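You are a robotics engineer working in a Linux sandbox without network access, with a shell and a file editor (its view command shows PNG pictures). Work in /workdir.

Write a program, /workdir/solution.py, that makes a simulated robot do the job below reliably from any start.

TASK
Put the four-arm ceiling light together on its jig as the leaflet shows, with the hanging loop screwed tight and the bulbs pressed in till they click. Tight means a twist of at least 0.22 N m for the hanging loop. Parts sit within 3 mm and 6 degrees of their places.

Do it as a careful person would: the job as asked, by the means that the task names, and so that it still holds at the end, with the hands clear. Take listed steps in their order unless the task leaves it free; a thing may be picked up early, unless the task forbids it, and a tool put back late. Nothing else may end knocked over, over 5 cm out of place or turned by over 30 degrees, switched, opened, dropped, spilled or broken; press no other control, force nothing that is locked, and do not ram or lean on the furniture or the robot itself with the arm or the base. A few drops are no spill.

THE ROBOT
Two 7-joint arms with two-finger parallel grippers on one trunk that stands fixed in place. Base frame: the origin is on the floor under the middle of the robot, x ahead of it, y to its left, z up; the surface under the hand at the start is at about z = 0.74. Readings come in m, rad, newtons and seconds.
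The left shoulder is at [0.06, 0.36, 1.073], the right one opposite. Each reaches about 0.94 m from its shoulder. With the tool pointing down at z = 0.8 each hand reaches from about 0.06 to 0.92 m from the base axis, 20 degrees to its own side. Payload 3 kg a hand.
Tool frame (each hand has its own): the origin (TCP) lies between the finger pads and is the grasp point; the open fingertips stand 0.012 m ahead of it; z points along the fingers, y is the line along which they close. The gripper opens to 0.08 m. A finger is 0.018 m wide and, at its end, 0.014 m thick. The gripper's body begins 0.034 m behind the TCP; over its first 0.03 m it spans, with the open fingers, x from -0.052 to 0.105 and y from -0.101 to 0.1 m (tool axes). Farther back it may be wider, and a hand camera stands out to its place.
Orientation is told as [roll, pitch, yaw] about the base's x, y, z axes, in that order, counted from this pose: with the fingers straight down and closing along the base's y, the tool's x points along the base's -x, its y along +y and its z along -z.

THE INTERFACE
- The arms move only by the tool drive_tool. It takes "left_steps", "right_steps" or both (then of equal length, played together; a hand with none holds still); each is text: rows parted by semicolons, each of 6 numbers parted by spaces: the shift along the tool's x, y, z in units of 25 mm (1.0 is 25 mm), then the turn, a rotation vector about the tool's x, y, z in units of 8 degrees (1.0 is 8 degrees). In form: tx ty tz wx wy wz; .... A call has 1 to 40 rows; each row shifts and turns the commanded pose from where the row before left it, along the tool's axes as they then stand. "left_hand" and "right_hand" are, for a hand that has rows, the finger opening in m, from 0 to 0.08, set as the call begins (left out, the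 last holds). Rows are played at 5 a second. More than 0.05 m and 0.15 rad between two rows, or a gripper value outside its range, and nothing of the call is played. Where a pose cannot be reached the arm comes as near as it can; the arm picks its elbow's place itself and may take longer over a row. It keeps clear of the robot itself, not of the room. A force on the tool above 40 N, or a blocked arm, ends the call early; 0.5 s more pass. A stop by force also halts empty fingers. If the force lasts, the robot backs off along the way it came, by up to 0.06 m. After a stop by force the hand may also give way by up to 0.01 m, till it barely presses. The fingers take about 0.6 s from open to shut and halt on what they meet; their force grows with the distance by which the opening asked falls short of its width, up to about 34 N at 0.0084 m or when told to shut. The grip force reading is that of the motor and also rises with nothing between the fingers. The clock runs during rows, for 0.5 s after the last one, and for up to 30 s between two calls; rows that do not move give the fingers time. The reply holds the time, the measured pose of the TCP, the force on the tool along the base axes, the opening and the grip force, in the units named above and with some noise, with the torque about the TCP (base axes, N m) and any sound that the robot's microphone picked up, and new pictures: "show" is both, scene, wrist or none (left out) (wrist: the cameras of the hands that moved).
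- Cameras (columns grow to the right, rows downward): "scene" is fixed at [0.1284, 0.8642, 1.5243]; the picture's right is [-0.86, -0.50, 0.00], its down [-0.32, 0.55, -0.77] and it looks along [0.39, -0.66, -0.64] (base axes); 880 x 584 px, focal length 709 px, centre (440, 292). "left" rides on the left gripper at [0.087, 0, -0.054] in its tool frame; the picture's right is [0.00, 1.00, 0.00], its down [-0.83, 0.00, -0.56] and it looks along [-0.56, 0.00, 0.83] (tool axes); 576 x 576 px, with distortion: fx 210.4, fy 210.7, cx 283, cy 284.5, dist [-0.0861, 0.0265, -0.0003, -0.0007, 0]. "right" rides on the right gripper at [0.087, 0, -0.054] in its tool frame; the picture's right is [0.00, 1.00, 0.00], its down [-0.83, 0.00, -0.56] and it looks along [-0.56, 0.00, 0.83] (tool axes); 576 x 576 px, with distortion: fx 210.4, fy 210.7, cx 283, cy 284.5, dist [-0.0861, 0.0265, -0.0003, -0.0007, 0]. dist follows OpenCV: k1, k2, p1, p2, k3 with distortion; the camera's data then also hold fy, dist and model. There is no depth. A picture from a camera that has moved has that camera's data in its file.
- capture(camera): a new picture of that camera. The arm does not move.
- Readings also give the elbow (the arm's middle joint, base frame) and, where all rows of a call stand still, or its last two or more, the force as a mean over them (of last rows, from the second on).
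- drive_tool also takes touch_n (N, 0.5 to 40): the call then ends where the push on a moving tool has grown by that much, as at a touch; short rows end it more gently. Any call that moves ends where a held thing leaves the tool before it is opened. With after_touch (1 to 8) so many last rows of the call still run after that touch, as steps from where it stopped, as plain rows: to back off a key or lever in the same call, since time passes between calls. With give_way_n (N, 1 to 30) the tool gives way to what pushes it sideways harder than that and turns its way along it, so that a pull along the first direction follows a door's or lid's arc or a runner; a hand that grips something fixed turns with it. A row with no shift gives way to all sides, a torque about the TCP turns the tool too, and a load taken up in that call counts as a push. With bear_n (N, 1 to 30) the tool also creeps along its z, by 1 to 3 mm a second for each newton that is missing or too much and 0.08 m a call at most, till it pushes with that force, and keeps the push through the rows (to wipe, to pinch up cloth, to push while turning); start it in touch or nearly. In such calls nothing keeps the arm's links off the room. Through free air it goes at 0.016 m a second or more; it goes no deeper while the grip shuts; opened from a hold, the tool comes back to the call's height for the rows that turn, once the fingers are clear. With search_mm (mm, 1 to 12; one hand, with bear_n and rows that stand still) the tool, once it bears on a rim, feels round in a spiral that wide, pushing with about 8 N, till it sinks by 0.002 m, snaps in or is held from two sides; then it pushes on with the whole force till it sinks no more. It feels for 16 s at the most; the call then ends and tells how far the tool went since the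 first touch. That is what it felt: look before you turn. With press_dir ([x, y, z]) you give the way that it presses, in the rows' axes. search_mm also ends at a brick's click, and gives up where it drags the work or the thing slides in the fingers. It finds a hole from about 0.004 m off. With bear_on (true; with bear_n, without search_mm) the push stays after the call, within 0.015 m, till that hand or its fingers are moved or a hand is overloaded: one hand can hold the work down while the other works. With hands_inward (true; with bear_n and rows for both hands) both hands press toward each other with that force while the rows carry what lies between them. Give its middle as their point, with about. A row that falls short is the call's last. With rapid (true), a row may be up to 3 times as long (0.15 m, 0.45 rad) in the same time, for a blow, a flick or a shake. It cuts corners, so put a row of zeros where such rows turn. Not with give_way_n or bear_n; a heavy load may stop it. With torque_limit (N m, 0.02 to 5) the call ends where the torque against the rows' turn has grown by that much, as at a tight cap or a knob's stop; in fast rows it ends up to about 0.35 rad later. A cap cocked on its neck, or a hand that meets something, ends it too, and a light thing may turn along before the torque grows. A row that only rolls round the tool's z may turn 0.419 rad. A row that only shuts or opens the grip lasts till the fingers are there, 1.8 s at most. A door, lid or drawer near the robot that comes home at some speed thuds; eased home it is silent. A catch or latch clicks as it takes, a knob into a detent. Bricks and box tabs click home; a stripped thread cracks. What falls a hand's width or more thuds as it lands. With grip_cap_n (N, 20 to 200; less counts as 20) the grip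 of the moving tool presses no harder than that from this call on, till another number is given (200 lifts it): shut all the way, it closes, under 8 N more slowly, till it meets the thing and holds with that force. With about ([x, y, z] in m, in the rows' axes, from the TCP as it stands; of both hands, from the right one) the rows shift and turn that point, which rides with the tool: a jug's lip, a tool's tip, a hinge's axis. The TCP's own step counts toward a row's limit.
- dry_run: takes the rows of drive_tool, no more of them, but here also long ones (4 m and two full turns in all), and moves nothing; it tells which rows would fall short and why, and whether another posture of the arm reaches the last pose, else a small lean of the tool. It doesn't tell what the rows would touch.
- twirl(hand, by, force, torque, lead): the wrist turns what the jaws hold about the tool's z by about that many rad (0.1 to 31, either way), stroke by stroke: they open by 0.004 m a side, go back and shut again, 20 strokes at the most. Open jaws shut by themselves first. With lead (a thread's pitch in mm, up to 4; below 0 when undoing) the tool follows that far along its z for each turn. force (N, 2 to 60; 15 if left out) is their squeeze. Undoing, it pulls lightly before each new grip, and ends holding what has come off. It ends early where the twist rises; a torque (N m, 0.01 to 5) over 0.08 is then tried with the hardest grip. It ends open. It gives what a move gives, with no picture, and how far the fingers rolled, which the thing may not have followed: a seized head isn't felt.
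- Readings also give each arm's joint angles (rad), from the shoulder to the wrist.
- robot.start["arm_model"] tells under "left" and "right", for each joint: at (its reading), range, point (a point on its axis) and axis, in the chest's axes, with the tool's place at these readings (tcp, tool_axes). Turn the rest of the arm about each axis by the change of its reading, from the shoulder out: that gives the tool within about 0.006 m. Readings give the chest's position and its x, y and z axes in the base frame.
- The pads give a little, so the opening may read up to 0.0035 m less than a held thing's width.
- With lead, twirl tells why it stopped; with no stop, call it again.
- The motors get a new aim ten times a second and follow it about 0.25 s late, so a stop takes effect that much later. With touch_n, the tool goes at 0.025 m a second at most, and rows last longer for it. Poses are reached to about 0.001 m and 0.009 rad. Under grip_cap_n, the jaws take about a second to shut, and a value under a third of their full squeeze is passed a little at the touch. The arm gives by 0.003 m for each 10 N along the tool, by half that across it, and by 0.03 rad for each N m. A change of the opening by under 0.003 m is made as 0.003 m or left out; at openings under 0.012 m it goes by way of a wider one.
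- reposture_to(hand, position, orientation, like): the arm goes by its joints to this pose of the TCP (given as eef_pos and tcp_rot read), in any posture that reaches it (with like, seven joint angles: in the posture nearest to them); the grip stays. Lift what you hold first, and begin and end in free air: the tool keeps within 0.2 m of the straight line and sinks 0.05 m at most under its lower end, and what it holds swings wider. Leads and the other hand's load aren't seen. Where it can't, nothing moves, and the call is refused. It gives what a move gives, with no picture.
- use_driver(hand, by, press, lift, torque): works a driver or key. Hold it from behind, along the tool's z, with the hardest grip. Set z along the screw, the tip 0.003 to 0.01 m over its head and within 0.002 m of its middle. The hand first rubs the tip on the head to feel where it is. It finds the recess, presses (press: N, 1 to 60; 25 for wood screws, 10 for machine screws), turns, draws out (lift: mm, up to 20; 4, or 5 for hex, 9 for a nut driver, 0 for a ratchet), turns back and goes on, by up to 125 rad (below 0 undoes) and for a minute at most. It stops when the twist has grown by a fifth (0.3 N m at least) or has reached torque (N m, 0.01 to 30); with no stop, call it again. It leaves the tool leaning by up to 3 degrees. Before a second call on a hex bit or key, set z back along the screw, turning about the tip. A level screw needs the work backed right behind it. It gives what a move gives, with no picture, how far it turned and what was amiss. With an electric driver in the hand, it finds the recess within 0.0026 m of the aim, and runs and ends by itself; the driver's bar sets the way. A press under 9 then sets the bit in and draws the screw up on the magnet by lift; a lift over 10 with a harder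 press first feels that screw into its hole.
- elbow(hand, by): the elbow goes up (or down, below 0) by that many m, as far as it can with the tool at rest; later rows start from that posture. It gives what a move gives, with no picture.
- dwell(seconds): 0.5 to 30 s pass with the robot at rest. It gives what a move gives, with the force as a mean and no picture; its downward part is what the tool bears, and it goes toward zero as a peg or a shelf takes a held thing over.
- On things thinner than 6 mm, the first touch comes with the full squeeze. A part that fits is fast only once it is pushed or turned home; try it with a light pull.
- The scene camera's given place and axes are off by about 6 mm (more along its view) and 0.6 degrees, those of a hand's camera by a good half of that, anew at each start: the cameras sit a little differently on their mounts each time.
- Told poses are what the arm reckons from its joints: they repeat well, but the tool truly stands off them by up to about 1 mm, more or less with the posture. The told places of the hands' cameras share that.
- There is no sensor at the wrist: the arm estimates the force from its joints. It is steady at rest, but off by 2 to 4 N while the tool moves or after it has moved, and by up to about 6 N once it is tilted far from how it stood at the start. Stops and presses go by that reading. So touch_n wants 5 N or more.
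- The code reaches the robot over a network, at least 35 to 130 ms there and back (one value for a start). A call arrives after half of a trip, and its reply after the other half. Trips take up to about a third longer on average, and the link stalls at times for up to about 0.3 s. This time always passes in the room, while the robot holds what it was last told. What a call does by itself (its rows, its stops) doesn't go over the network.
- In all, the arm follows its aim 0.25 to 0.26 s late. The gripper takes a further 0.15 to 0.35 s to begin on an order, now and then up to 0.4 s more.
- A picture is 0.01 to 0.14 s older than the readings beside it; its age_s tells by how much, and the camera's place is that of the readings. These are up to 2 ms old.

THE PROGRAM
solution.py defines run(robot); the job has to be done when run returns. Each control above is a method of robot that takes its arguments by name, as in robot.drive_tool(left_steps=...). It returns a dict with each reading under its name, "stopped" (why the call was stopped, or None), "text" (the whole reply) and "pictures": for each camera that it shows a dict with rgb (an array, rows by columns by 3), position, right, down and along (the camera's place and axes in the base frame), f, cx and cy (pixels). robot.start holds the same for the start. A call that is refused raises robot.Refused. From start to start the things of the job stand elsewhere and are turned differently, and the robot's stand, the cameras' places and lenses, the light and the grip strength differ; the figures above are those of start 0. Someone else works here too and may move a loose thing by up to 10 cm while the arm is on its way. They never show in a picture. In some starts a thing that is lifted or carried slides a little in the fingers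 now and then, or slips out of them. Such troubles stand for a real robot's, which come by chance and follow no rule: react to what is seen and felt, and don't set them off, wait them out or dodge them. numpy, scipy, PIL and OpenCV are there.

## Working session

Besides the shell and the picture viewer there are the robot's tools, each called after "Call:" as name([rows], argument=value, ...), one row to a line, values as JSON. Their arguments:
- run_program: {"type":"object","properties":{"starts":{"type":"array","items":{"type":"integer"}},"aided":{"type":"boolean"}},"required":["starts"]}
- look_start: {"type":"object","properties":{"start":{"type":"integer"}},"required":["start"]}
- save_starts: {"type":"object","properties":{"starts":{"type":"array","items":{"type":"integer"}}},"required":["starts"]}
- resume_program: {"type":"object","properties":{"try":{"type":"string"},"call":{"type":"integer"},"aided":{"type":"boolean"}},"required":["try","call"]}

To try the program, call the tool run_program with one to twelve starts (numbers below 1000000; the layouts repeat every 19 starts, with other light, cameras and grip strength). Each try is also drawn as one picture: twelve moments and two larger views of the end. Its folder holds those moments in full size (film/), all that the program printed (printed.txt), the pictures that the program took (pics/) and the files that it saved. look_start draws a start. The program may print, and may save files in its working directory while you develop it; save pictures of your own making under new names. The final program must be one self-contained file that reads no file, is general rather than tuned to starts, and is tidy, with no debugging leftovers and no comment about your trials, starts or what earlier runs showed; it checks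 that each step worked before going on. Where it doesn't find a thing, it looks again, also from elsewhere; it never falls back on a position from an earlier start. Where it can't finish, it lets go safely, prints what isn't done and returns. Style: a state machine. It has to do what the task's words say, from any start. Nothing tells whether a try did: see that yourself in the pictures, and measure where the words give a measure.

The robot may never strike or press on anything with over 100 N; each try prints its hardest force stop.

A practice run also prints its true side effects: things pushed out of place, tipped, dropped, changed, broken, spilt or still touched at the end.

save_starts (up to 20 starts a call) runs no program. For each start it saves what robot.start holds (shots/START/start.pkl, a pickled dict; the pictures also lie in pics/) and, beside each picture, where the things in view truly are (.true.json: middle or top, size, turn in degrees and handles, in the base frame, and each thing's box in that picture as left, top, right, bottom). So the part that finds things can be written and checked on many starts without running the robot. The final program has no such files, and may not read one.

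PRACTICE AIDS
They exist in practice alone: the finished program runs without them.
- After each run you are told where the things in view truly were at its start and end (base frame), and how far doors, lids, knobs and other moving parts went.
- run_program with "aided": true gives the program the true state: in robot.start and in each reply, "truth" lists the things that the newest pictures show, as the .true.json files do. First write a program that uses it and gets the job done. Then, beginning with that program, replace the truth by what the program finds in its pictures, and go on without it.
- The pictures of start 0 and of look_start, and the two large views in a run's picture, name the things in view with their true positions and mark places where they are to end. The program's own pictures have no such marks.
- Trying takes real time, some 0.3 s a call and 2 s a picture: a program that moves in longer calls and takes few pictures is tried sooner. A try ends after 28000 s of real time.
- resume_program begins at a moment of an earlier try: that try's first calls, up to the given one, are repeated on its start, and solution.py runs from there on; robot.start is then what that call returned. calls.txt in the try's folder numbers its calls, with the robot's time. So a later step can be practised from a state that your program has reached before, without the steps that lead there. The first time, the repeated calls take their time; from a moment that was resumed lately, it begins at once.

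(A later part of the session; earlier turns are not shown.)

Call:
run_program(starts=[57,58,60,61,62,64,65,66,67,69,70,71], aided=true)

```text
start 57: the program ran to its end; ended at 1636 s after 538 calls; force stops 0; side effects: none; picture: runs/034_start57/film.png
truly, at the start (base frame, m): light arm middle [0.47, 0.331, 0.777], turned -15.0 degrees; glass dish middle [0.458, -0.032, 0.747], turned 61.0 degrees; candle tube middle [0.472, 0.18, 0.76], turned -149.0 degrees; light arm middle [0.613, 0.561, 0.777], turned -141.0 degrees; glass dish middle [0.56, -0.207, 0.747], turned -89.0 degrees; candle tube middle [0.575, -0.275, 0.76], turned -53.0 degrees; light arm middle [0.789, 0.341, 0.777], turned -109.0 degrees; glass dish middle [0.615, -0.041, 0.747], turned 99.0 degrees; candle tube middle [0.565, 0.112, 0.76], turned 23.0 degrees; light arm middle [0.586, 0.22, 0.777], turned 39.0 degrees; glass dish middle [0.773, -0.092, 0.747], turned -81.0 degrees; candle tube middle [0.553, -0.374, 0.76], turned 140.0 degrees; brass column middle [0.695, 0.381, 0.783], turned 11.0 degrees; candle bulb middle [0.731, -0.01, 0.752], turned 118.0 degrees; candle bulb middle [0.718, -0.186, 0.752], turned 100.0 degrees; candle bulb middle [0.883, -0.139, 0.752], turned -10.0 degrees
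truly, at the end (base frame, m): light arm middle [0.651, 0.181, 0.812], turned 134.0 degrees; glass dish middle [0.619, 0.05, 0.811], turned 31.0 degrees; candle tube middle [0.782, 0.21, 0.829], turned 137.0 degrees; light arm middle [0.75, 0.079, 0.812], turned -46.0 degrees; glass dish middle [0.782, 0.21, 0.811], turned 31.0 degrees; candle tube middle [0.781, 0.048, 0.829], turned 97.0 degrees; light arm middle [0.649, 0.081, 0.812], turned -136.0 degrees; glass dish middle [0.62, 0.212, 0.811], turned -51.0 degrees; candle tube middle [0.62, 0.212, 0.829], turned 8.0 degrees; light arm middle [0.75, 0.18, 0.812], turned 45.0 degrees; glass dish middle [0.781, 0.049, 0.811], turned -52.0 degrees; candle tube middle [0.619, 0.05, 0.829], turned 51.0 degrees; brass column middle [0.7, 0.13, 0.841], turned -26.0 degrees; candle bulb middle [0.62, 0.212, 0.868], turned 43.0 degrees; candle bulb middle [0.78, 0.048, 0.868], turned -76.0 degrees; candle bulb middle [0.782, 0.211, 0.868], turned 89.0 degrees
The light is put together.

start 58: the program ran to its end; ended at 2021 s after 620 calls; force stops 0; side effects: none; picture: runs/034_start58/film.png
truly, at the start (base frame, m): light arm middle [0.659, 0.405, 0.777], turned -71.0 degrees; glass dish middle [0.874, -0.301, 0.747], turned 152.0 degrees; candle tube middle [0.525, -0.041, 0.76], turned -148.0 degrees; light arm middle [0.493, 0.126, 0.777], turned 60.0 degrees; glass dish middle [0.61, 0.012, 0.747], turned -150.0 degrees; candle tube middle [0.634, -0.076, 0.76], turned 45.0 degrees; light arm middle [0.808, 0.076, 0.777], turned 87.0 degrees; glass dish middle [0.694, -0.075, 0.747], turned -88.0 degrees; candle tube middle [0.821, -0.461, 0.76], turned 125.0 degrees; light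 arm middle [0.63, 0.134, 0.777], turned 137.0 degrees; glass dish middle [0.48, -0.314, 0.747], turned -100.0 degrees; candle tube middle [0.525, -0.158, 0.76], turned -66.0 degrees; brass column middle [0.892, 0.287, 0.783], turned 174.0 degrees; candle bulb middle [0.567, -0.421, 0.752], turned -166.0 degrees; candle bulb middle [0.664, -0.179, 0.752], turned 72.0 degrees; candle bulb middle [0.569, -0.233, 0.752], turned -58.0 degrees
truly, at the end (base frame, m): light arm middle [0.751, 0.079, 0.812], turned 44.0 degrees; glass dish middle [0.781, -0.051, 0.811], turned 106.0 degrees; candle tube middle [0.62, 0.112, 0.829], turned -179.0 degrees; light arm middle [0.651, 0.081, 0.812], turned 134.0 degrees; glass dish middle [0.62, 0.113, 0.811], turned -75.0 degrees; candle tube middle [0.619, -0.051, 0.829], turned 15.0 degrees; light arm middle [0.65, -0.02, 0.812], turned -135.0 degrees; glass dish middle [0.783, 0.109, 0.811], turned -44.0 degrees; candle tube middle [0.781, -0.051, 0.829], turned 0.0 degrees; light arm middle [0.75, -0.02, 0.812], turned -45.0 degrees; glass dish middle [0.618, -0.051, 0.811], turned -175.0 degrees; candle tube middle [0.783, 0.11, 0.829], turned 165.0 degrees; brass column middle [0.7, 0.03, 0.841], turned 82.0 degrees; candle bulb middle [0.619, -0.051, 0.868], turned -75.0 degrees; candle bulb middle [0.781, -0.051, 0.868], turned -120.0 degrees; candle bulb middle [0.62, 0.112, 0.868], turned 45.0 degrees
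The candle tube slipped out of the fingers.
The light is put together.

start 60: the program ran to its end; ended at 1870 s after 643 calls; force stops 0; side effects: none; picture: runs/034_start60/film.png
truly, at the start (base frame, m): light arm middle [0.499, -0.058, 0.777], turned 139.0 degrees; glass dish middle [0.562, -0.365, 0.747], turned -36.0 degrees; candle tube middle [0.715, -0.133, 0.76], turned -35.0 degrees; light arm middle [0.555, 0.066, 0.777], turned -141.0 degrees; glass dish middle [0.524, -0.477, 0.747], turned 60.0 degrees; candle tube middle [0.693, -0.211, 0.76], turned 98.0 degrees; light arm middle [0.69, 0.037, 0.777], turned 177.0 degrees; glass dish middle [0.895, -0.507, 0.747], turned -167.0 degrees; candle tube middle [0.579, -0.153, 0.76], turned 140.0 degrees; light arm middle [0.589, 0.251, 0.777], turned -56.0 degrees; glass dish middle [0.622, -0.239, 0.747], turned -93.0 degrees; candle tube middle [0.652, -0.595, 0.76], turned 167.0 degrees; brass column middle [0.874, 0.328, 0.783], turned 153.0 degrees; candle bulb middle [0.603, -0.479, 0.752], turned -33.0 degrees; candle bulb middle [0.806, -0.434, 0.752], turned -78.0 degrees; candle bulb middle [0.663, -0.344, 0.752], turned 51.0 degrees
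truly, at the end (base frame, m): light arm middle [0.599, -0.169, 0.812], turned -136.0 degrees; glass dish middle [0.731, -0.203, 0.811], turned -96.0 degrees; candle tube middle [0.734, -0.04, 0.829], turned -82.0 degrees; light arm middle [0.701, -0.071, 0.812], turned 43.0 degrees; glass dish middle [0.571, -0.037, 0.811], turned 111.0 degrees; candle tube middle [0.731, -0.203, 0.829], turned 98.0 degrees; light arm middle [0.7, -0.171, 0.812], turned -46.0 degrees; glass dish middle [0.734, -0.04, 0.811], turned 177.0 degrees; candle tube middle [0.568, -0.2, 0.829], turned 123.0 degrees; light arm middle [0.601, -0.069, 0.812], turned 133.0 degrees; glass dish middle [0.568, -0.199, 0.811], turned -138.0 degrees; candle tube middle [0.571, -0.037, 0.829], turned 166.0 degrees; brass column middle [0.65, -0.12, 0.841], turned 140.0 degrees; candle bulb middle [0.568, -0.2, 0.868], turned -75.0 degrees; candle bulb middle [0.73, -0.202, 0.868], turned -106.0 degrees; candle bulb middle [0.571, -0.037, 0.868], turned 178.0 degrees
The column slipped out of the fingers.
The light is put together.

start 61: the program ran to its end; ended at 1768 s after 572 calls; force stops 0; side effects: none; picture: runs/034_start61/film.png
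truly, at the start (base frame, m): light arm middle [0.45, 0.267, 0.777], turned 76.0 degrees; glass dish middle [0.65, 0.012, 0.747], turned 80.0 degrees; candle tube middle [0.548, -0.079, 0.76], turned 21.0 degrees; light arm middle [0.828, 0.45, 0.777], turned -157.0 degrees; glass dish middle [0.571, -0.189, 0.747], turned -97.0 degrees; candle tube middle [0.867, -0.208, 0.76], turned -95.0 degrees; light arm middle [0.597, 0.394, 0.777], turned -172.0 degrees; glass dish middle [0.482, 0.086, 0.747], turned 58.0 degrees; candle tube middle [0.718, -0.025, 0.76], turned 168.0 degrees; light arm middle [0.589, 0.514, 0.777], turned 105.0 degrees; glass dish middle [0.675, -0.092, 0.747], turned 74.0 degrees; candle tube middle [0.817, -0.378, 0.76], turned 77.0 degrees; brass column middle [0.402, 0.486, 0.783], turned 96.0 degrees; candle bulb middle [0.485, -0.08, 0.752], turned 158.0 degrees; candle bulb middle [0.478, -0.213, 0.752], turned -81.0 degrees; candle bulb middle [0.427, -0.138, 0.752], turned 67.0 degrees
truly, at the end (base frame, m): light arm middle [0.601, 0.181, 0.812], turned 134.0 degrees; glass dish middle [0.731, 0.212, 0.811], turned -19.0 degrees; candle tube middle [0.732, 0.049, 0.829], turned 156.0 degrees; light arm middle [0.6, 0.081, 0.812], turned -135.0 degrees; glass dish middle [0.732, 0.048, 0.811], turned -65.0 degrees; candle tube middle [0.568, 0.05, 0.829], turned -34.0 degrees; light arm middle [0.7, 0.08, 0.812], turned -45.0 degrees; glass dish middle [0.571, 0.213, 0.811], turned -152.0 degrees; candle tube middle [0.731, 0.211, 0.829], turned 154.0 degrees; light arm middle [0.7, 0.18, 0.812], turned 46.0 degrees; glass dish middle [0.569, 0.05, 0.811], turned 104.0 degrees; candle tube middle [0.571, 0.212, 0.829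], turned 92.0 degrees; brass column middle [0.65, 0.13, 0.841], turned 7.0 degrees; candle bulb middle [0.57, 0.213, 0.868], turned 44.0 degrees; candle bulb middle [0.731, 0.211, 0.868], turned 101.0 degrees; candle bulb middle [0.568, 0.05, 0.868], turned -75.0 degrees
The column slipped out of the fingers.
The light is put together.

start 62: the program ran to its end; ended at 1825 s after 578 calls; force stops 0; side effects: none; picture: runs/034_start62/film.png
truly, at the start (base frame, m): light arm middle [0.428, 0.058, 0.777], turned 73.0 degrees; glass dish middle [0.536, -0.15, 0.747], turned -113.0 degrees; candle tube middle [0.474, -0.237, 0.76], turned -47.0 degrees; light arm middle [0.642, 0.022, 0.777], turned -113.0 degrees; glass dish middle [0.591, -0.461, 0.747], turned -49.0 degrees; candle tube middle [0.528, 0.059, 0.76], turned 52.0 degrees; light arm middle [0.693, 0.336, 0.777], turned -95.0 degrees; glass dish middle [0.86, -0.437, 0.747], turned 14.0 degrees; candle tube middle [0.681, -0.24, 0.76], turned -46.0 degrees; light arm middle [0.686, 0.15, 0.777], turned -60.0 degrees; glass dish middle [0.456, -0.432, 0.747], turned -39.0 degrees; candle tube middle [0.585, -0.258, 0.76], turned -116.0 degrees; brass column middle [0.874, 0.252, 0.783], turned 38.0 degrees; candle bulb middle [0.829, -0.526, 0.752], turned -109.0 degrees; candle bulb middle [0.787, -0.426, 0.752], turned 170.0 degrees; candle bulb middle [0.69, -0.35, 0.752], turned -78.0 degrees
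truly, at the end (base frame, m): light arm middle [0.7, -0.171, 0.812], turned -45.0 degrees; glass dish middle [0.569, -0.202, 0.811], turned 112.0 degrees; candle tube middle [0.57, -0.201, 0.829], turned 73.0 degrees; light arm middle [0.701, -0.07, 0.812], turned 44.0 degrees; glass dish middle [0.569, -0.038, 0.811], turned 41.0 degrees; candle tube middle [0.733, -0.039, 0.829], turned 82.0 degrees; light arm middle [0.6, -0.17, 0.812], turned -135.0 degrees; glass dish middle [0.733, -0.039, 0.811], turned -31.0 degrees; candle tube middle [0.731, -0.202, 0.829], turned -91.0 degrees; light arm middle [0.6, -0.07, 0.812], turned 135.0 degrees; glass dish middle [0.732, -0.203, 0.811], turned -39.0 degrees; candle tube middle [0.569, -0.038, 0.829], turned -57.0 degrees; brass column middle [0.651, -0.12, 0.841], turned 37.0 degrees; candle bulb middle [0.57, -0.039, 0.868], turned 45.0 degrees; candle bulb middle [0.731, -0.202, 0.868], turned -133.0 degrees; candle bulb middle [0.569, -0.201, 0.868], turned -74.0 degrees
The light is put together.

start 64: the program ran to its end; ended at 1720 s after 588 calls; force stops 0; side effects: none; picture: runs/034_start64/film.png
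truly, at the start (base frame, m): light arm middle [0.879, 0.335, 0.777], turned -29.0 degrees; glass dish middle [0.601, -0.169, 0.747], turned 112.0 degrees; candle tube middle [0.604, -0.241, 0.76], turned 82.0 degrees; light arm middle [0.664, 0.168, 0.777], turned -30.0 degrees; glass dish middle [0.566, -0.386, 0.747], turned 66.0 degrees; candle tube middle [0.817, -0.349, 0.76], turned 35.0 degrees; light arm middle [0.499, 0.055, 0.777], turned 27.0 degrees; glass dish middle [0.646, 0.057, 0.747], turned 130.0 degrees; candle tube middle [0.726, -0.2, 0.76], turned 8.0 degrees; light arm middle [0.485, 0.242, 0.777], turned 68.0 degrees; glass dish middle [0.4, -0.107, 0.747], turned 125.0 degrees; candle tube middle [0.541, -0.058, 0.76], turned -111.0 degrees; brass column middle [0.701, 0.431, 0.783], turned -99.0 degrees; candle bulb middle [0.38, -0.275, 0.752], turned -62.0 degrees; candle bulb middle [0.901, -0.431, 0.752], turned 13.0 degrees; candle bulb middle [0.641, -0.5, 0.752], turned -2.0 degrees
truly, at the end (base frame, m): light arm middle [0.6, -0.069, 0.812], turned -135.0 degrees; glass dish middle [0.731, -0.102, 0.811], turned 22.0 degrees; candle tube middle [0.732, 0.061, 0.829], turned 7.0 degrees; light arm middle [0.701, 0.03, 0.812], turned 45.0 degrees; glass dish middle [0.569, -0.101, 0.811], turned -9.0 degrees; candle tube middle [0.57, 0.063, 0.829], turned -25.0 degrees; light arm middle [0.6, 0.031, 0.812], turned 134.0 degrees; glass dish middle [0.733, 0.061, 0.811], turned -18.0 degrees; candle tube middle [0.569, -0.1, 0.829], turned -37.0 degrees; light arm middle [0.7, -0.07, 0.812], turned -46.0 degrees; glass dish middle [0.57, 0.063, 0.811], turned -175.0 degrees; candle tube middle [0.731, -0.102, 0.829], turned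 -36.0 degrees; brass column middle [0.65, -0.02, 0.841], turned -130.0 degrees; candle bulb middle [0.569, -0.1, 0.868], turned -74.0 degrees; candle bulb middle [0.732, 0.061, 0.868], turned 89.0 degrees; candle bulb middle [0.73, -0.102, 0.868], turned -120.0 degrees
The dish slipped out of the fingers.
The light is put together.

start 65: the program ran to its end; ended at 1899 s after 609 calls; force stops 0; side effects: none; picture: runs/034_start65/film.png
truly, at the start (base frame, m): light arm middle [0.612, 0.243, 0.777], turned -22.0 degrees; glass dish middle [0.583, -0.095, 0.747], turned -5.0 degrees; candle tube middle [0.645, -0.025, 0.76], turned 150.0 degrees; light arm middle [0.782, 0.289, 0.777], turned -138.0 degrees; glass dish middle [0.665, -0.413, 0.747], turned 91.0 degrees; candle tube middle [0.587, -0.415, 0.76], turned 19.0 degrees; light arm middle [0.617, 0.367, 0.777], turned -119.0 degrees; glass dish middle [0.77, -0.054, 0.747], turned 99.0 degrees; candle tube middle [0.777, 0.114, 0.76], turned -104.0 degrees; light arm middle [0.558, 0.026, 0.777], turned 117.0 degrees; glass dish middle [0.65, -0.187, 0.747], turned -85.0 degrees; candle tube middle [0.747, -0.252, 0.76], turned -82.0 degrees; brass column middle [0.924, 0.409, 0.783], turned -39.0 degrees; candle bulb middle [0.492, -0.233, 0.752], turned -71.0 degrees; candle bulb middle [0.892, -0.385, 0.752], turned 103.0 degrees; candle bulb middle [0.815, -0.267, 0.752], turned 56.0 degrees
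truly, at the end (base frame, m): light arm middle [0.8, -0.02, 0.812], turned -45.0 degrees; glass dish middle [0.67, -0.051, 0.811], turned 10.0 degrees; candle tube middle [0.671, 0.112, 0.829], turned -45.0 degrees; light arm middle [0.801, 0.08, 0.812], turned 45.0 degrees; glass dish middle [0.67, 0.114, 0.811], turned -105.0 degrees; candle tube middle [0.669, -0.05, 0.829], turned -57.0 degrees; light arm middle [0.7, -0.02, 0.812], turned -135.0 degrees; glass dish middle [0.831, -0.051, 0.811], turned 39.0 degrees; candle tube middle [0.831, 0.111, 0.829], turned -164.0 degrees; light arm middle [0.701, 0.081, 0.812], turned 134.0 degrees; glass dish middle [0.832, 0.111, 0.811], turned -86.0 degrees; candle tube middle [0.831, -0.051, 0.829], turned 114.0 degrees; brass column middle [0.75, 0.031, 0.841], turned -26.0 degrees; candle bulb middle [0.67, 0.113, 0.868], turned 60.0 degrees; candle bulb middle [0.832, 0.111, 0.868], turned 89.0 degrees; candle bulb middle [0.831, -0.052, 0.868], turned -135.0 degrees
The light is put together.

start 66: the program ran to its end; ended at 1831 s after 595 calls; force stops 0; side effects: none; picture: runs/034_start66/film.png
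truly, at the start (base frame, m): light arm middle [0.401, 0.179, 0.777], turned 161.0 degrees; glass dish middle [0.598, -0.28, 0.747], turned 137.0 degrees; candle tube middle [0.756, -0.129, 0.76], turned 24.0 degrees; light arm middle [0.564, 0.296, 0.777], turned 63.0 degrees; glass dish middle [0.884, -0.317, 0.747], turned -174.0 degrees; candle tube middle [0.598, 0.069, 0.76], turned -78.0 degrees; light arm middle [0.646, 0.255, 0.777], turned 76.0 degrees; glass dish middle [0.699, -0.253, 0.747], turned 83.0 degrees; candle tube middle [0.515, 0.091, 0.76], turned 142.0 degrees; light arm middle [0.849, 0.313, 0.777], turned 20.0 degrees; glass dish middle [0.412, -0.222, 0.747], turned -146.0 degrees; candle tube middle [0.467, -0.051, 0.76], turned -28.0 degrees; brass column middle [0.668, 0.077, 0.783], turned 86.0 degrees; candle bulb middle [0.812, -0.317, 0.752], turned -26.0 degrees; candle bulb middle [0.62, -0.383, 0.752], turned 153.0 degrees; candle bulb middle [0.486, -0.408, 0.752], turned 18.0 degrees
truly, at the end (base frame, m): light arm middle [0.7, -0.07, 0.813], turned -45.0 degrees; glass dish middle [0.569, -0.1, 0.811], turned 32.0 degrees; candle tube middle [0.732, 0.061, 0.829], turned -38.0 degrees; light arm middle [0.701, 0.03, 0.812], turned 45.0 degrees; glass dish middle [0.732, 0.062, 0.811], turned 140.0 degrees; candle tube middle [0.732, -0.101, 0.829], turned 73.0 degrees; light arm middle [0.6, 0.031, 0.813], turned 134.0 degrees; glass dish middle [0.732, -0.1, 0.811], turned -111.0 degrees; candle tube middle [0.568, -0.1, 0.829], turned -8.0 degrees; light arm middle [0.6, -0.069, 0.812], turned -136.0 degrees; glass dish middle [0.57, 0.063, 0.811], turned -56.0 degrees; candle tube middle [0.57, 0.062, 0.829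], turned 107.0 degrees; brass column middle [0.65, -0.019, 0.841], turned -96.0 degrees; candle bulb middle [0.732, 0.061, 0.868], turned 74.0 degrees; candle bulb middle [0.57, 0.062, 0.868], turned 44.0 degrees; candle bulb middle [0.569, -0.1, 0.868], turned -76.0 degrees
The light is put together.

start 67: the program ran to its end; ended at 1944 s after 631 calls; force stops 0; side effects: none; picture: runs/034_start67/film.png
truly, at the start (base frame, m): light arm middle [0.716, 0.353, 0.777], turned -177.0 degrees; glass dish middle [0.599, -0.037, 0.747], turned -167.0 degrees; candle tube middle [0.771, -0.274, 0.76], turned 55.0 degrees; light arm middle [0.6, 0.06, 0.777], turned -12.0 degrees; glass dish middle [0.932, -0.383, 0.747], turned 28.0 degrees; candle tube middle [0.597, -0.337, 0.76], turned 125.0 degrees; light arm middle [0.778, 0.135, 0.777], turned 90.0 degrees; glass dish middle [0.511, -0.521, 0.747], turned -35.0 degrees; candle tube middle [0.662, -0.243, 0.76], turned 55.0 degrees; light arm middle [0.696, 0.206, 0.777], turned 88.0 degrees; glass dish middle [0.518, -0.164, 0.747], turned 73.0 degrees; candle tube middle [0.595, -0.172, 0.76], turned -89.0 degrees; brass column middle [0.575, 0.276, 0.783], turned 6.0 degrees; candle bulb middle [0.494, -0.266, 0.752], turned -54.0 degrees; candle bulb middle [0.534, -0.394, 0.752], turned 161.0 degrees; candle bulb middle [0.585, -0.267, 0.752], turned -136.0 degrees
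truly, at the end (base frame, m): light arm middle [0.751, -0.02, 0.812], turned 45.0 degrees; glass dish middle [0.783, -0.15, 0.811], turned -179.0 degrees; candle tube middle [0.782, 0.011, 0.829], turned 69.0 degrees; light arm middle [0.751, -0.12, 0.812], turned -44.0 degrees; glass dish middle [0.783, 0.011, 0.811], turned 98.0 degrees; candle tube middle [0.619, 0.012, 0.829], turned 155.0 degrees; light arm middle [0.65, -0.12, 0.812], turned -135.0 degrees; glass dish middle [0.62, 0.012, 0.811], turned 70.0 degrees; candle tube middle [0.783, -0.151, 0.829], turned -33.0 degrees; light arm middle [0.65, -0.02, 0.812], turned 135.0 degrees; glass dish middle [0.619, -0.152, 0.811], turned -62.0 degrees; candle tube middle [0.619, -0.15, 0.829], turned -165.0 degrees; brass column middle [0.7, -0.069, 0.841], turned 97.0 degrees; candle bulb middle [0.619, -0.151, 0.868], turned -90.0 degrees; candle bulb middle [0.782, -0.15, 0.868], turned -136.0 degrees; candle bulb middle [0.62, 0.011, 0.868], turned 45.0 degrees
The column slipped out of the fingers.
The light is put together.

start 69: the program ran to its end; ended at 1735 s after 562 calls; force stops 0; side effects: none; picture: runs/034_start69/film.png
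truly, at the start (base frame, m): light arm middle [0.543, 0.134, 0.777], turned -101.0 degrees; glass dish middle [0.741, 0.005, 0.747], turned 75.0 degrees; candle tube middle [0.538, -0.079, 0.76], turned 67.0 degrees; light arm middle [0.468, -0.006, 0.777], turned 65.0 degrees; glass dish middle [0.462, -0.159, 0.747], turned 68.0 degrees; candle tube middle [0.599, -0.233, 0.76], turned 130.0 degrees; light arm middle [0.714, 0.277, 0.777], turned 52.0 degrees; glass dish middle [0.713, -0.151, 0.747], turned 7.0 degrees; candle tube middle [0.645, -0.332, 0.76], turned -95.0 degrees; light arm middle [0.602, 0.331, 0.777], turned 133.0 degrees; glass dish middle [0.844, -0.467, 0.747], turned 123.0 degrees; candle tube middle [0.584, -0.309, 0.76], turned 88.0 degrees; brass column middle [0.738, 0.44, 0.783], turned -35.0 degrees; candle bulb middle [0.515, -0.247, 0.752], turned -58.0 degrees; candle bulb middle [0.504, -0.364, 0.752], turned -45.0 degrees; candle bulb middle [0.842, -0.332, 0.752], turned -27.0 degrees
truly, at the end (base frame, m): light arm middle [0.701, 0.03, 0.812], turned 44.0 degrees; glass dish middle [0.57, 0.063, 0.811], turned -30.0 degrees; candle tube middle [0.732, 0.06, 0.829], turned 22.0 degrees; light arm middle [0.7, -0.071, 0.812], turned -46.0 degrees; glass dish middle [0.73, -0.103, 0.811], turned 15.0 degrees; candle tube middle [0.57, 0.062, 0.829], turned -20.0 degrees; light arm middle [0.6, 0.031, 0.812], turned 134.0 degrees; glass dish middle [0.733, 0.06, 0.811], turned 131.0 degrees; candle tube middle [0.73, -0.102, 0.829], turned -66.0 degrees; light arm middle [0.6, -0.07, 0.812], turned -135.0 degrees; glass dish middle [0.569, -0.101, 0.811], turned -72.0 degrees; candle tube middle [0.569, -0.101, 0.829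], turned -152.0 degrees; brass column middle [0.65, -0.02, 0.841], turned -66.0 degrees; candle bulb middle [0.57, 0.062, 0.868], turned 45.0 degrees; candle bulb middle [0.73, -0.102, 0.868], turned -120.0 degrees; candle bulb middle [0.732, 0.06, 0.868], turned 118.0 degrees
The light is put together.

start 70: the program ran to its end; ended at 1779 s after 585 calls; force stops 0; side effects: none; picture: runs/034_start70/film.png
truly, at the start (base frame, m): light arm middle [0.614, 0.445, 0.777], turned -122.0 degrees; glass dish middle [0.475, -0.264, 0.747], turned 80.0 degrees; candle tube middle [0.528, -0.33, 0.76], turned 6.0 degrees; light arm middle [0.493, 0.125, 0.777], turned 171.0 degrees; glass dish middle [0.51, -0.031, 0.747], turned -16.0 degrees; candle tube middle [0.791, 0.117, 0.76], turned 78.0 degrees; light arm middle [0.735, 0.206, 0.777], turned -71.0 degrees; glass dish middle [0.934, -0.245, 0.747], turned -52.0 degrees; candle tube middle [0.916, -0.351, 0.76], turned -73.0 degrees; light arm middle [0.734, 0.519, 0.777], turned -64.0 degrees; glass dish middle [0.705, -0.203, 0.747], turned -112.0 degrees; candle tube middle [0.574, -0.141, 0.76], turned 127.0 degrees; brass column middle [0.918, 0.379, 0.783], turned -41.0 degrees; candle bulb middle [0.693, -0.055, 0.752], turned 11.0 degrees; candle bulb middle [0.789, -0.075, 0.752], turned 59.0 degrees; candle bulb middle [0.654, -0.128, 0.752], turned 64.0 degrees
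truly, at the end (base frame, m): light arm middle [0.65, 0.13, 0.812], turned 135.0 degrees; glass dish middle [0.619, -0.001, 0.811], turned -40.0 degrees; candle tube middle [0.78, -0.001, 0.829], turned 172.0 degrees; light arm middle [0.75, 0.03, 0.812], turned -45.0 degrees; glass dish middle [0.783, 0.161, 0.811], turned -16.0 degrees; candle tube middle [0.782, 0.161, 0.829], turned 48.0 degrees; light arm middle [0.65, 0.03, 0.812], turned -135.0 degrees; glass dish middle [0.781, -0.001, 0.811], turned -8.0 degrees; candle tube middle [0.619, -0.002, 0.829], turned 17.0 degrees; light arm middle [0.751, 0.13, 0.812], turned 45.0 degrees; glass dish middle [0.619, 0.161, 0.811], turned 84.0 degrees; candle tube middle [0.619, 0.162, 0.829], turned -97.0 degrees; brass column middle [0.7, 0.08, 0.841], turned -117.0 degrees; candle bulb middle [0.781, -0.001, 0.868], turned -135.0 degrees; candle bulb middle [0.619, 0.161, 0.868], turned 45.0 degrees; candle bulb middle [0.619, -0.001, 0.868], turned -90.0 degrees
The light is put together.

start 71: the program ran to its end; ended at 1970 s after 645 calls; force stops 0; side effects: none; picture: runs/034_start71/film.png
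truly, at the start (base frame, m): light arm middle [0.713, 0.201, 0.777], turned -160.0 degrees; glass dish middle [0.518, -0.173, 0.747], turned -158.0 degrees; candle tube middle [0.525, -0.044, 0.76], turned 58.0 degrees; light arm middle [0.492, 0.097, 0.777], turned 31.0 degrees; glass dish middle [0.358, -0.226, 0.747], turned -93.0 degrees; candle tube middle [0.765, -0.016, 0.76], turned 176.0 degrees; light arm middle [0.669, 0.279, 0.777], turned 165.0 degrees; glass dish middle [0.857, -0.29, 0.747], turned -179.0 degrees; candle tube middle [0.734, -0.498, 0.76], turned 77.0 degrees; light arm middle [0.461, 0.32, 0.777], turned -120.0 degrees; glass dish middle [0.707, -0.212, 0.747], turned -73.0 degrees; candle tube middle [0.593, 0.042, 0.76], turned 74.0 degrees; brass column middle [0.609, 0.366, 0.783], turned -86.0 degrees; candle bulb middle [0.736, -0.133, 0.752], turned 49.0 degrees; candle bulb middle [0.723, -0.418, 0.752], turned -113.0 degrees; candle bulb middle [0.521, -0.317, 0.752], turned -167.0 degrees
truly, at the end (base frame, m): light arm middle [0.699, -0.02, 0.812], turned -46.0 degrees; glass dish middle [0.732, 0.112, 0.811], turned 37.0 degrees; candle tube middle [0.73, -0.051, 0.829], turned 134.0 degrees; light arm middle [0.7, 0.08, 0.812], turned 45.0 degrees; glass dish middle [0.57, 0.112, 0.811], turned -18.0 degrees; candle tube middle [0.73, 0.112, 0.829], turned 131.0 degrees; light arm middle [0.6, -0.019, 0.812], turned -136.0 degrees; glass dish middle [0.569, -0.05, 0.811], turned -131.0 degrees; candle tube middle [0.568, -0.05, 0.829], turned -43.0 degrees; light arm middle [0.6, 0.081, 0.812], turned 135.0 degrees; glass dish middle [0.731, -0.052, 0.811], turned 122.0 degrees; candle tube middle [0.57, 0.112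, 0.829], turned -17.0 degrees; brass column middle [0.65, 0.03, 0.841], turned -179.0 degrees; candle bulb middle [0.57, 0.112, 0.868], turned 44.0 degrees; candle bulb middle [0.731, 0.111, 0.868], turned 104.0 degrees; candle bulb middle [0.568, -0.05, 0.868], turned -75.0 degrees
The arm slipped out of the fingers.
The arm slipped out of the fingers.
The dish slipped out of the fingers.
The light is put together.
```

```bash
cd /workdir; cp -r src dev/src_034; python dev/sum.py 034 | cut -c1-220; python dev/acc.py 034 | tail -15
```

```text
== 034_start57 22 moves 4 aside 4 snaps [ 538   1636] END real 1331 cpu 112 mem 297
   > right TUBE [ 575 -273 760] cost 0.5 along 34 pitch 20 yaw 15 -> SEAT [782 49 808 ]
     362 relea seat sup 0.37 moved [-1.3 -0.4 0. ] [ 0. 0. -0.2] [780 49 808 ]
== 034_start58 26 moves 6 aside 4 snaps [ 620   2021] END real 1534 cpu 127 mem 299
   > left DISH [609 11 747] cost 2.4 along 17 pitch 0 yaw -210 -> ASIDE [ 400 -180 740]
     68 set_d hold True sup 0.41 moved [-0.3 0.7 0.1] [-0.4 -0.1 0. ] ERR [-1.1 -1.3 -0.8] tilt 0.4/0
   > left DISH [694 -73 747] cost 2.5 along 17 pitch 0 yaw -45 -> ASIDE [780 380 740]
     83 set_d hold True sup 0.41 moved [-0.1 0.5 -0. ] [-0.1 -0.5 -0. ] ERR [-0.1 -1.7 0.3] tilt 0.4/0
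   > right DISH [ 400 -180 747] cost 0.5 along 17 pitch 20 yaw 30 -> SEAT [618 110 804 ]
     309 inser hold True sup 0.38 moved [1.3 0.3 1.7] [-0.3 0.5 -0. ] ERR [ 0.1 -1. 5.7] tilt 0.8/1
     312 inser hold True sup 0.41 moved [-1.2 -0.2 0.7] [-0.1 -1.9 -0. ] ERR [-0.1 0.5 4.3] tilt 1.9/1
   > right DISH [ 480 -313 747] cost 0.5 along 17 pitch 20 yaw 0 -> SEAT [617 -51 804 ]
     328 inser hold True sup 0.41 moved [-0.3 1. -0.8] [-0.5 -1.5 -0. ] ERR [0.6 0.1 0.6] tilt 1.6/1
   > right TUBE [ 822 -460 760] cost 0.5 along 34 pitch 0 yaw -105 -> SEAT [618 110 808 ]
     383 grasp ! ['stopped in row 4 (right hand): the held thing left the tool
     385 searc SEARCH
     391 searc found TUBE [ 816 -459 760] 0.67 ERR [0.5 0.9 0.5] tilt 0.0/0
   > right TUBE [ 524 -157 760] cost 0.5 along 34 pitch 20 yaw 45 -> SEAT [618 110 808 ]
     394 appro support TUBE [ 524 -157 760] 0.04 ERR [31 -5.4 0.5] tilt 0.0/0
     394 searc SEARCH
     400 searc found TUBE [ 493 -151 760] 0.66 ERR [-0.1 0.5 0.5] tilt 0.0/0
   > right TUBE [ 780 -219 760] cost 0.4 along 34 pitch 0 yaw 15 -> SEAT [617 -51 808 ]
     432 relea seat sup 0.32 moved [0.1 1. 0.1] [ 0. 0. -0.1] None
   > right TUBE [ 816 -459 760] cost 0.5 along 34 pitch 0 yaw -105 -> SEAT [780 -51 808 ]
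     449 relea seat sup 0.40 moved [-0.2 1.6 0.1] [0. 0. 0.2] [780 -50 808]
   > left BULB [ 663 -219 752] cost 1.8 along 29 pitch 35 yaw -205 -> SEAT [780 110 839]
     590 inser hold True sup 0.34 moved [-0.2 0.1 -0.1] [-0.2 -0.4 -0. ] ERR [ 0.7 160 26] tilt 0.7/0
     592 inser hold True sup 0.37 moved [-0.4 0.3 -0.5] [-0.3 0.7 -0. ] ERR [ 0.9 160 17] tilt 0.9/0
== 034_start60 27 moves 7 aside 4 snaps [ 643   1870] END real 1550 cpu 132 mem 298
   > left COLUMN [874 328 782] cost 0.7 along 79 pitch -20 yaw -45 -> SEAT [ 650 -118 799 ]
     173 grasp ! ['stopped in row 4 (left hand): the held thing left the tool
     175 searc SEARCH
     181 searc found COLUMN [880 350 782] 0.64 ERR [ 0.3 0.1 -0.5] tilt 0.0/0
   > left COLUMN [880 350 782] cost 0.5 along 79 pitch 20 yaw -150 -> SEAT [ 650 -118 799 ]
     191 inser seat sup 0.35 moved [-0.1 -1.3 0. ] [ 0. 0. -0.] [ 650 -120 799 ]
     193 inser seat sup 0.36 moved [-0.4 -1.4 0. ] [0. 0. 0.1] [ 649 -120 799 ]
     198 relea seat sup 0.39 moved [ 0.2 -1.6 -0.1] [0. 0. 0.] [ 650 -120 798]
   > right DISH [ 895 -505 747] cost 1.1 along 17 pitch 35 yaw -225 -> SEAT [731 -37 804 ]
     374 inser seat sup 0.39 moved [ 1.1 -0.9 -0. ] [ 0. 0. -0.2] [732 -38 804 ]
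     377 inser seat sup 0.36 moved [ 1.4 -0.9 -0. ] [ 0. 0. -0.2] [733 -38 804 ]
   > right TUBE [ 440 -160 760] cost 0.5 along 34 pitch 20 yaw 15 -> SEAT [ 731 -200 808 ]
     408 inser hold True sup 0.39 moved [-2.3 1. 4.1] [-0.5 4.9 -0. ] ERR [ 2.8 0.1 -4.8] tilt 5.0/0
     411 inser hold True sup 0.41 moved [-0.4 0.8 -0.4] [-0.2 -2.5 0. ] ERR [ 2.8 1.2 -4.5] tilt 2.4/5
   > right BULB [ 601 -479 752] cost 0.5 along 29 pitch 35 yaw -107 -> SEAT [ 568 -200 839]
     465 inser hold True sup 0.36 moved [-0.7 0.3 0.2] [ 0. -0.9 -0. ] ERR [ 0.2 -1.2 -2.1] tilt 0.6/1
     468 inser hold True sup 0.39 moved [-0.3 0.2 0.4] [-0.1 -0.6 -0. ] ERR [-0.2 -0.9 -1.5] tilt 0.6/1
   > right BULB [ 805 -433 752] cost 2.0 along 29 pitch 35 yaw -152 -> SEAT [ 731 -200 839]
     480 appro support BULB [ 728 -404 753] None ERR [-78 29 1.2] tilt 93/94
     487 inser hold True sup 0.36 moved [-3.2 0.4 1. ] [-0. -0.5 0. ] ERR [0.2 1.7 1.6] tilt 0.6/3
     490 inser hold True sup 0.40 moved [ 0.4 0.2 -0.3] [ 0.2 1.4 -0. ] ERR [0.3 2.4 1. ] tilt 1.3/3
     495 inser hold True sup 0.37 moved [-0.1 -0.2 -0.2] [0.2 0. 0. ] ERR [-0.1 1.4 0.9] tilt 0.3/2
     497 inser hold True sup 0.37 moved [0.2 0.1 0.2] [ 0. 0.1 -0. ] ERR [0.2 1.8 0.7] tilt 0.3/2
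     502 inser hold True sup 0.37 moved [-0.6 0.1 -0.2] [ 0.1 -0.8 0. ] ERR [0.2 2.3 1.3] tilt 0.5/2
     504 inser hold True sup 0.36 moved [ 0.5 -0.1 0.3] [ 0.1 0.4 -0. ] ERR [0. 2.2 1.1] tilt 0.4/2
     508 carry CARRY
   > right BULB [ 663 -343 753] cost 3.0 along 29 pitch 35 yaw -23 -> SEAT [569 -37 839]
     526 inser hold True sup 0.38 moved [-0. 1. -0.3] [-0.3 0.8 -0. ] ERR [-1.3 0.8 -2. ] tilt 0.8/1
     526 inser seat sup 0.40 moved [1.8 1.7 0.1] [ 0. 0. -0.5] [570 -35 839]
     542 relea seat sup 0.38 moved [1.5 1.5 0.3] [ 0. 0. -0.5] [570 -36 839]
   > right BULB [ 678 -338 753 ] cost 1.4 along 29 pitch 45 yaw -120 -> SEAT [ 731 -200 839]
     611 inser seat sup 0.38 moved [-2. -0.4 0.3] [ 0. 0. -0.4] [ 729 -200 839]
     626 relea seat sup 0.36 moved [-1.7 -0.1 0.1] [ 0. 0. -0.3] [ 729 -200 839]
     636 inspe support JIG [ 650 -119 817] 0.36
     636 inspe support DISH [ 567 -198 810] 0.41 ERR [-0.1 0.6 -0.2] tilt 1.2/0
== 034_start61 23 moves 2 aside 3 snaps [ 572   1768] END real 1507 cpu 174 mem 302
     42 surve tumbled LOOP 16 (array([610, 199, 748]), np.float64(0.35), '') cpu 13
     42 surve missing {'LOOP': 1} cal 2 cpu 74
     42 searc SEARCH
     49 searc found LOOP [617 216 748 ] 0.67
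   > left LOOP [617 216 748 ] cost 8.6 DRAG z [-0.34, 0.0, -0.94] by [ 0. 60]
     73 searc SEARCH
     79 searc found LOOP [609 234 748] 0.46
   > left LOOP [609 234 748] cost 7.4 DRAG z [0.0, 0.0, -1.0] by [-30 52]
     85 searc SEARCH
     91 searc found LOOP [579 290 747] 0.5
   > left COLUMN [401 486 782] cost 0.5 along 79 pitch 20 yaw 15 -> SEAT [649 131 799 ]
     163 carry ! ['stopped in row 8 (left hand): the held thing left the tool
     171 searc found COLUMN [440 467 782] 0.66 ERR [-0.7 0.8 -0.5] tilt 0.0/0
   > left COLUMN [440 467 782] cost 0.5 along 79 pitch 20 yaw 15 -> SEAT [649 131 799 ]
     180 inser seat sup 0.41 moved [ 0.8 -0.5 0. ] [ 0. 0. -0.2] [650 130 799 ]
   > left BULB [485 -79 752 ] cost 0.6 along 29 pitch 35 yaw 83 -> SEAT [568 212 839]
     441 inser hold True sup 0.40 moved [ 0.4 -0.2 0.4] [0.4 0.4 0. ] ERR [-0.5 0.8 -1.5] tilt 0.3/2
   > left BULB [ 478 -211 752] cost 1.2 along 29 pitch 35 yaw -155 -> SEAT [731 212 839]
     463 inser hold True sup 0.38 moved [ 3.8 0.4 -0.4] [-0.3 5.3 -0. ] ERR [ 2. -2.3 0.1] tilt 5.6/7
== 034_start62 23 moves 5 aside 4 snaps [ 578   1825] END real 1468 cpu 129 mem 302
   > right DISH [ 860 -436 747] cost 1.9 along 17 pitch 20 yaw -120 -> SEAT [731 -38 804 ]
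     322 appro support BULB [ 787 -424 752] None ERR [ 0.4 -0. 1. ] tilt 94/94
== 034_start64 26 moves 7 aside 4 snaps [ 588   1720] END real 1427 cpu 127 mem 303
   > right DISH [645 56 747] cost 4.8 along 0 aside -26 pitch 12 yaw -255 -> ASIDE [380 280 740]
     49 grasp ! ['stopped in row 3 (right hand): the held thing left the tool
     51 searc SEARCH
     57 searc found DISH [627 89 747] 0.69 ERR [ 0.1 -0.1 0. ] tilt 0.0/0
   > right TUBE [ 604 -241 760] cost 0.5 along 34 pitch 20 yaw -15 -> SEAT [568 60 808 ]
     360 searc SEARCH
     366 searc found TUBE [ 599 -308 760] 0.72 ERR [0.7 0.1 0.5] tilt 0.0/0
== 034_start65 25 moves 7 aside 4 snaps [ 609   1899] END real 1523 cpu 123 mem 299
   > left DISH [583 -94 747] cost 0.4 along 17 pitch 0 yaw -195 -> SEAT [668 -49 804 ]
     304 inser hold True sup 0.41 moved [-0.4 0.3 0.6] [-0. -0.2 -0. ] ERR [ 0.3 0.8 -0.5] tilt 0.2/0
   > right TUBE [ 740 -119 760] cost 0.5 along 34 pitch 0 yaw 90 -> SEAT [669 113 808 ]
     406 relea seat sup 0.39 moved [ 0.6 0.9 -0. ] [ 0. 0. -0.2] [669 113 808 ]
   > right BULB [ 699 -239 752] cost 0.5 along 29 pitch 35 yaw -240 -> SEAT [831 -49 839]
     536 inser hold True sup 0.41 moved [ 0.1 0.7 -0.9] [-0.4 2.6 0. ] ERR [-0.6 0.3 -0.3] tilt 2.6/1
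== 034_start66 24 moves 6 aside 4 snaps [ 595   1831] END real 1482 cpu 121 mem 302
   > right DISH [ 700 -253 747] cost 0.4 along 17 pitch 0 yaw -180 -> SEAT [ 732 -101 804 ]
     311 appro support TUBE [ 640 -179 760] None ERR [ 0.7 -0.4 0.5] tilt 0.0/0
== 034_start67 25 moves 5 aside 4 snaps [ 631   1944] END real 1583 cpu 124 mem 299
   > right DISH [599 -37 747] cost 1.8 along 17 pitch 0 yaw 30 -> ASIDE [440 240 740]
     43 appro support ARM [600 59 777] None ERR [ 0.5 -0.2 0.5] tilt 0.0/0 dyaw 0.3
     49 set_d hold True sup 0.39 moved [ 0.4 -0.7 0.2] [ 0.2 -0.1 0. ] ERR [-0.2 0.5 -0.4] tilt 0.2/0
   > right BULB [ 732 -191 752] cost 4.5 along 29 skew 90 pitch 20 yaw -98 -> ASIDE [ 634 -434 753]
     57 appro support TUBE [ 663 -242 760] None ERR [1.5 0.7 0.5] tilt 0.0/0
   > right COLUMN [575 275 782] cost 0.5 along 79 pitch 20 yaw -165 -> SEAT [701 -69 799 ]
     165 carry ! ['stopped in row 17 (right hand): the held thing left the tool
     174 searc found COLUMN [650 138 782] 0.72 ERR [ 1.7 0.3 -0.5] tilt 0.0/0
   > right TUBE [ 598 -336 760] cost 0.5 along 34 pitch 20 yaw 60 -> SEAT [619 11 808 ]
     384 appro support BULB [ 585 -266 752] None ERR [1.4 0.4 1. ] tilt 96/94
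   > right TUBE [ 820 -340 760] cost 0.4 along 34 pitch 0 yaw 15 -> SEAT [ 619 -151 808 ]
     424 inser hold False sup 0.29 moved [7.2 0.3 5.1] [-0.3 11 -0.1] ERR [ 0.1 0.8 13] tilt 0.2/1
     424 carry CARRY
     427 set_d hold False sup 0.29 moved [-4.1 0.5 -2. ] [-0.4 -6.6 -0. ] ERR [ 0.8 -0.2 13] tilt 0.3/0
   > right BULB [ 535 -393 751] cost 0.4 along 29 pitch 45 yaw 85 -> SEAT [ 782 -151 839]
     497 inser hold True sup 0.40 moved [-1. -0.6 -0.4] [ 0.3 -0.8 -0. ] ERR [ 0.1 -0.4 0. ] tilt 0.8/2
   > right BULB [ 620 -459 752] cost 1.9 along 29 pitch 45 yaw -119 -> SEAT [782 11 839]
     520 inser hold True sup 0.40 moved [ 1.4 -0.2 6. ] [-0.1 -5.1 0. ] ERR [ 1.3 160 24] tilt 4.9/0
     522 inser hold True sup 0.34 moved [0.3 0. 0.1] [-0.1 -0.2 0. ] ERR [ 1.1 161 16] tilt 0.4/0
== 034_start69 23 moves 4 aside 4 snaps [ 562   1735] END real 1408 cpu 118 mem 298
   > left TUBE [ 599 -234 760] cost 0.6 along 34 pitch 20 yaw -225 -> SEAT [569 60 808 ]
     357 appro support BULB [ 514 -249 752] None ERR [ 0.7 -1.2 0.4] tilt 93/94
   > right BULB [ 514 -248 752] cost 0.5 along 29 pitch 45 yaw -133 -> SEAT [ 569 -102 839]
     429 grasp ! ['right hand out of reach, approached as far as the arm can: row 18 (row 18: joint 6 at its end (1 is at the
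     431 searc SEARCH
     438 searc found BULB [ 514 -249 750] 0.7 ERR [ 0.5 -1.5 -1.4] tilt 94/94
   > right BULB [ 533 -448 752] cost 0.8 along 29 pitch 35 yaw 69 -> SEAT [ 569 -102 839]
     441 appro support BULB [ 503 -366 751 ] None ERR [-0.1 -1.1 -0.9] tilt 93/94
== 034_start70 25 moves 7 aside 4 snaps [ 585   1779] END real 1435 cpu 137 mem 297
   > right BULB [ 701 -121 752] cost 0.5 along 29 pitch 35 yaw -63 -> SEAT [781 -1.1 839]
     511 inser hold True sup 0.41 moved [-1.3 -0.1 -0.7] [-0. -1. -0.] ERR [-0.9 -2. -0.7] tilt 1.3/2
== 034_start71 28 moves 7 aside 4 snaps [ 645   1970] END real 1568 cpu 138 mem 298
   > right ARM [492 97 777] cost 0.4 along 66 pitch 0 yaw 90 -> SEAT [731 -51 775 ]
     142 grasp ! ['stopped in row 4 (right hand): the held thing left the tool
     144 searc SEARCH
     150 searc found ARM [484 105 777] 0.7 ERR [-0. -1. 0.5] tilt 0.0/0 dyaw -0.3
   > left ARM [668 278 777] cost 0.7 along 66 pitch 0 yaw -75 -> SEAT [568 -51 775 ]
     172 appro support ARM [712 201 777] None ERR [-0.3 0.6 0.5] tilt 0.0/0 dyaw 0.5
   > left ARM [712 201 777] cost 0.4 along 66 pitch 0 yaw -195 -> SEAT [731 111 775 ]
     194 grasp ! ['stopped in row 4 (left hand): the held thing left the tool
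     196 searc SEARCH
     202 searc found ARM [720 207 777] 0.73 ERR [-0.2 -0.4 0.5] tilt 0.0/0 dyaw -0.4
   > left DISH [ 518 -173 747] cost 0.5 along 17 pitch 0 yaw -180 -> SEAT [731 111 804 ]
     364 appro support TUBE [ 458 -239 760] None ERR [-0. -1.2 0.5] tilt 0.0/0
   > right DISH [ 856 -290 747] cost 0.6 along 17 pitch -20 yaw 75 -> SEAT [568 -51 804 ]
     425 carry ! ['stopped in row 4 (right hand): the held thing left the tool
     433 searc found DISH [ 865 -291 747] 0.78 ERR [-0.3 -1.3 0. ] tilt 0.0/0
   > right TUBE [ 734 -498 760] cost 0.8 along 34 pitch 20 yaw 45 -> SEAT [568 -51 808 ]
     468 appro support BULB [ 721 -418 751] None ERR [-0.5 -0.8 -0.4] tilt 93/94
034_start57  dish [1.4 0.4 0.4 1.5] tilt 0  tube [0.4 0.8 0.4 1.4] tilt 0  bulb [0.4 0.4 0.8] tilt 0
034_start58  dish [1.2 1.  1.7 0.5] tilt 0  tube [0.5 1.2 1.2 1. ] tilt 0  bulb [1.2 1.2 0.5] tilt 0
034_start60  dish [1.1 0.9 1.3 1.1] tilt 0  tube [1.3 1.1 0.7 0.9] tilt 0  bulb [0.7 0.7 0.9] tilt 0
034_start61  dish [1.6 1.3 2.  1.2] tilt 0  tube [1.6 0.7 1.  1.7] tilt 0  bulb [1.3 1.  0.7] tilt 0
034_start62  dish [1.1 1.1 0.3 1.3] tilt 0  tube [0.7 0.3 1.  1.1] tilt 0  bulb [0.7 1.  0.3] tilt 0
034_start64  dish [0.3 1.  1.1 1.3] tilt 0  tube [0.3 1.3 1.2 0.3] tilt 0  bulb [1.2 0.3 0.7] tilt 0
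034_start65  dish [2.3 1.3 0.3 0.7] tilt 0  tube [1.9 1.  1.2 0.3] tilt 0  bulb [0.7 0.7 1.1] tilt 0
034_start66  dish [1.  0.3 1.6 0.7] tilt 0  tube [0.7 1.3 0.3 1.2] tilt 0  bulb [0.7 1.2 1. ] tilt 0
034_start67  dish [1.7 2.1 1.4 1.7] tilt 0  tube [1.5 0.4 1.8 0.4] tilt 0  bulb [0.8 0.8 1.9] tilt 0
034_start69  dish [1.3 1.3 1.3 1. ] tilt 0  tube [0.7 0.7 0.7 1. ] tilt 0  bulb [0.7 0.7 0.7] tilt 0
034_start70  dish [0.5 1.5 0.5 0.5] tilt 0  tube [1.2 0.5 1.  0.5] tilt 0  bulb [0.5 0.5 0.5] tilt 0
034_start71  dish [1.3 0.7 1.2 0.3] tilt 0  tube [1.2 2.3 0.7 0.7] tilt 0  bulb [0.7 1.  0.7] tilt 0
```

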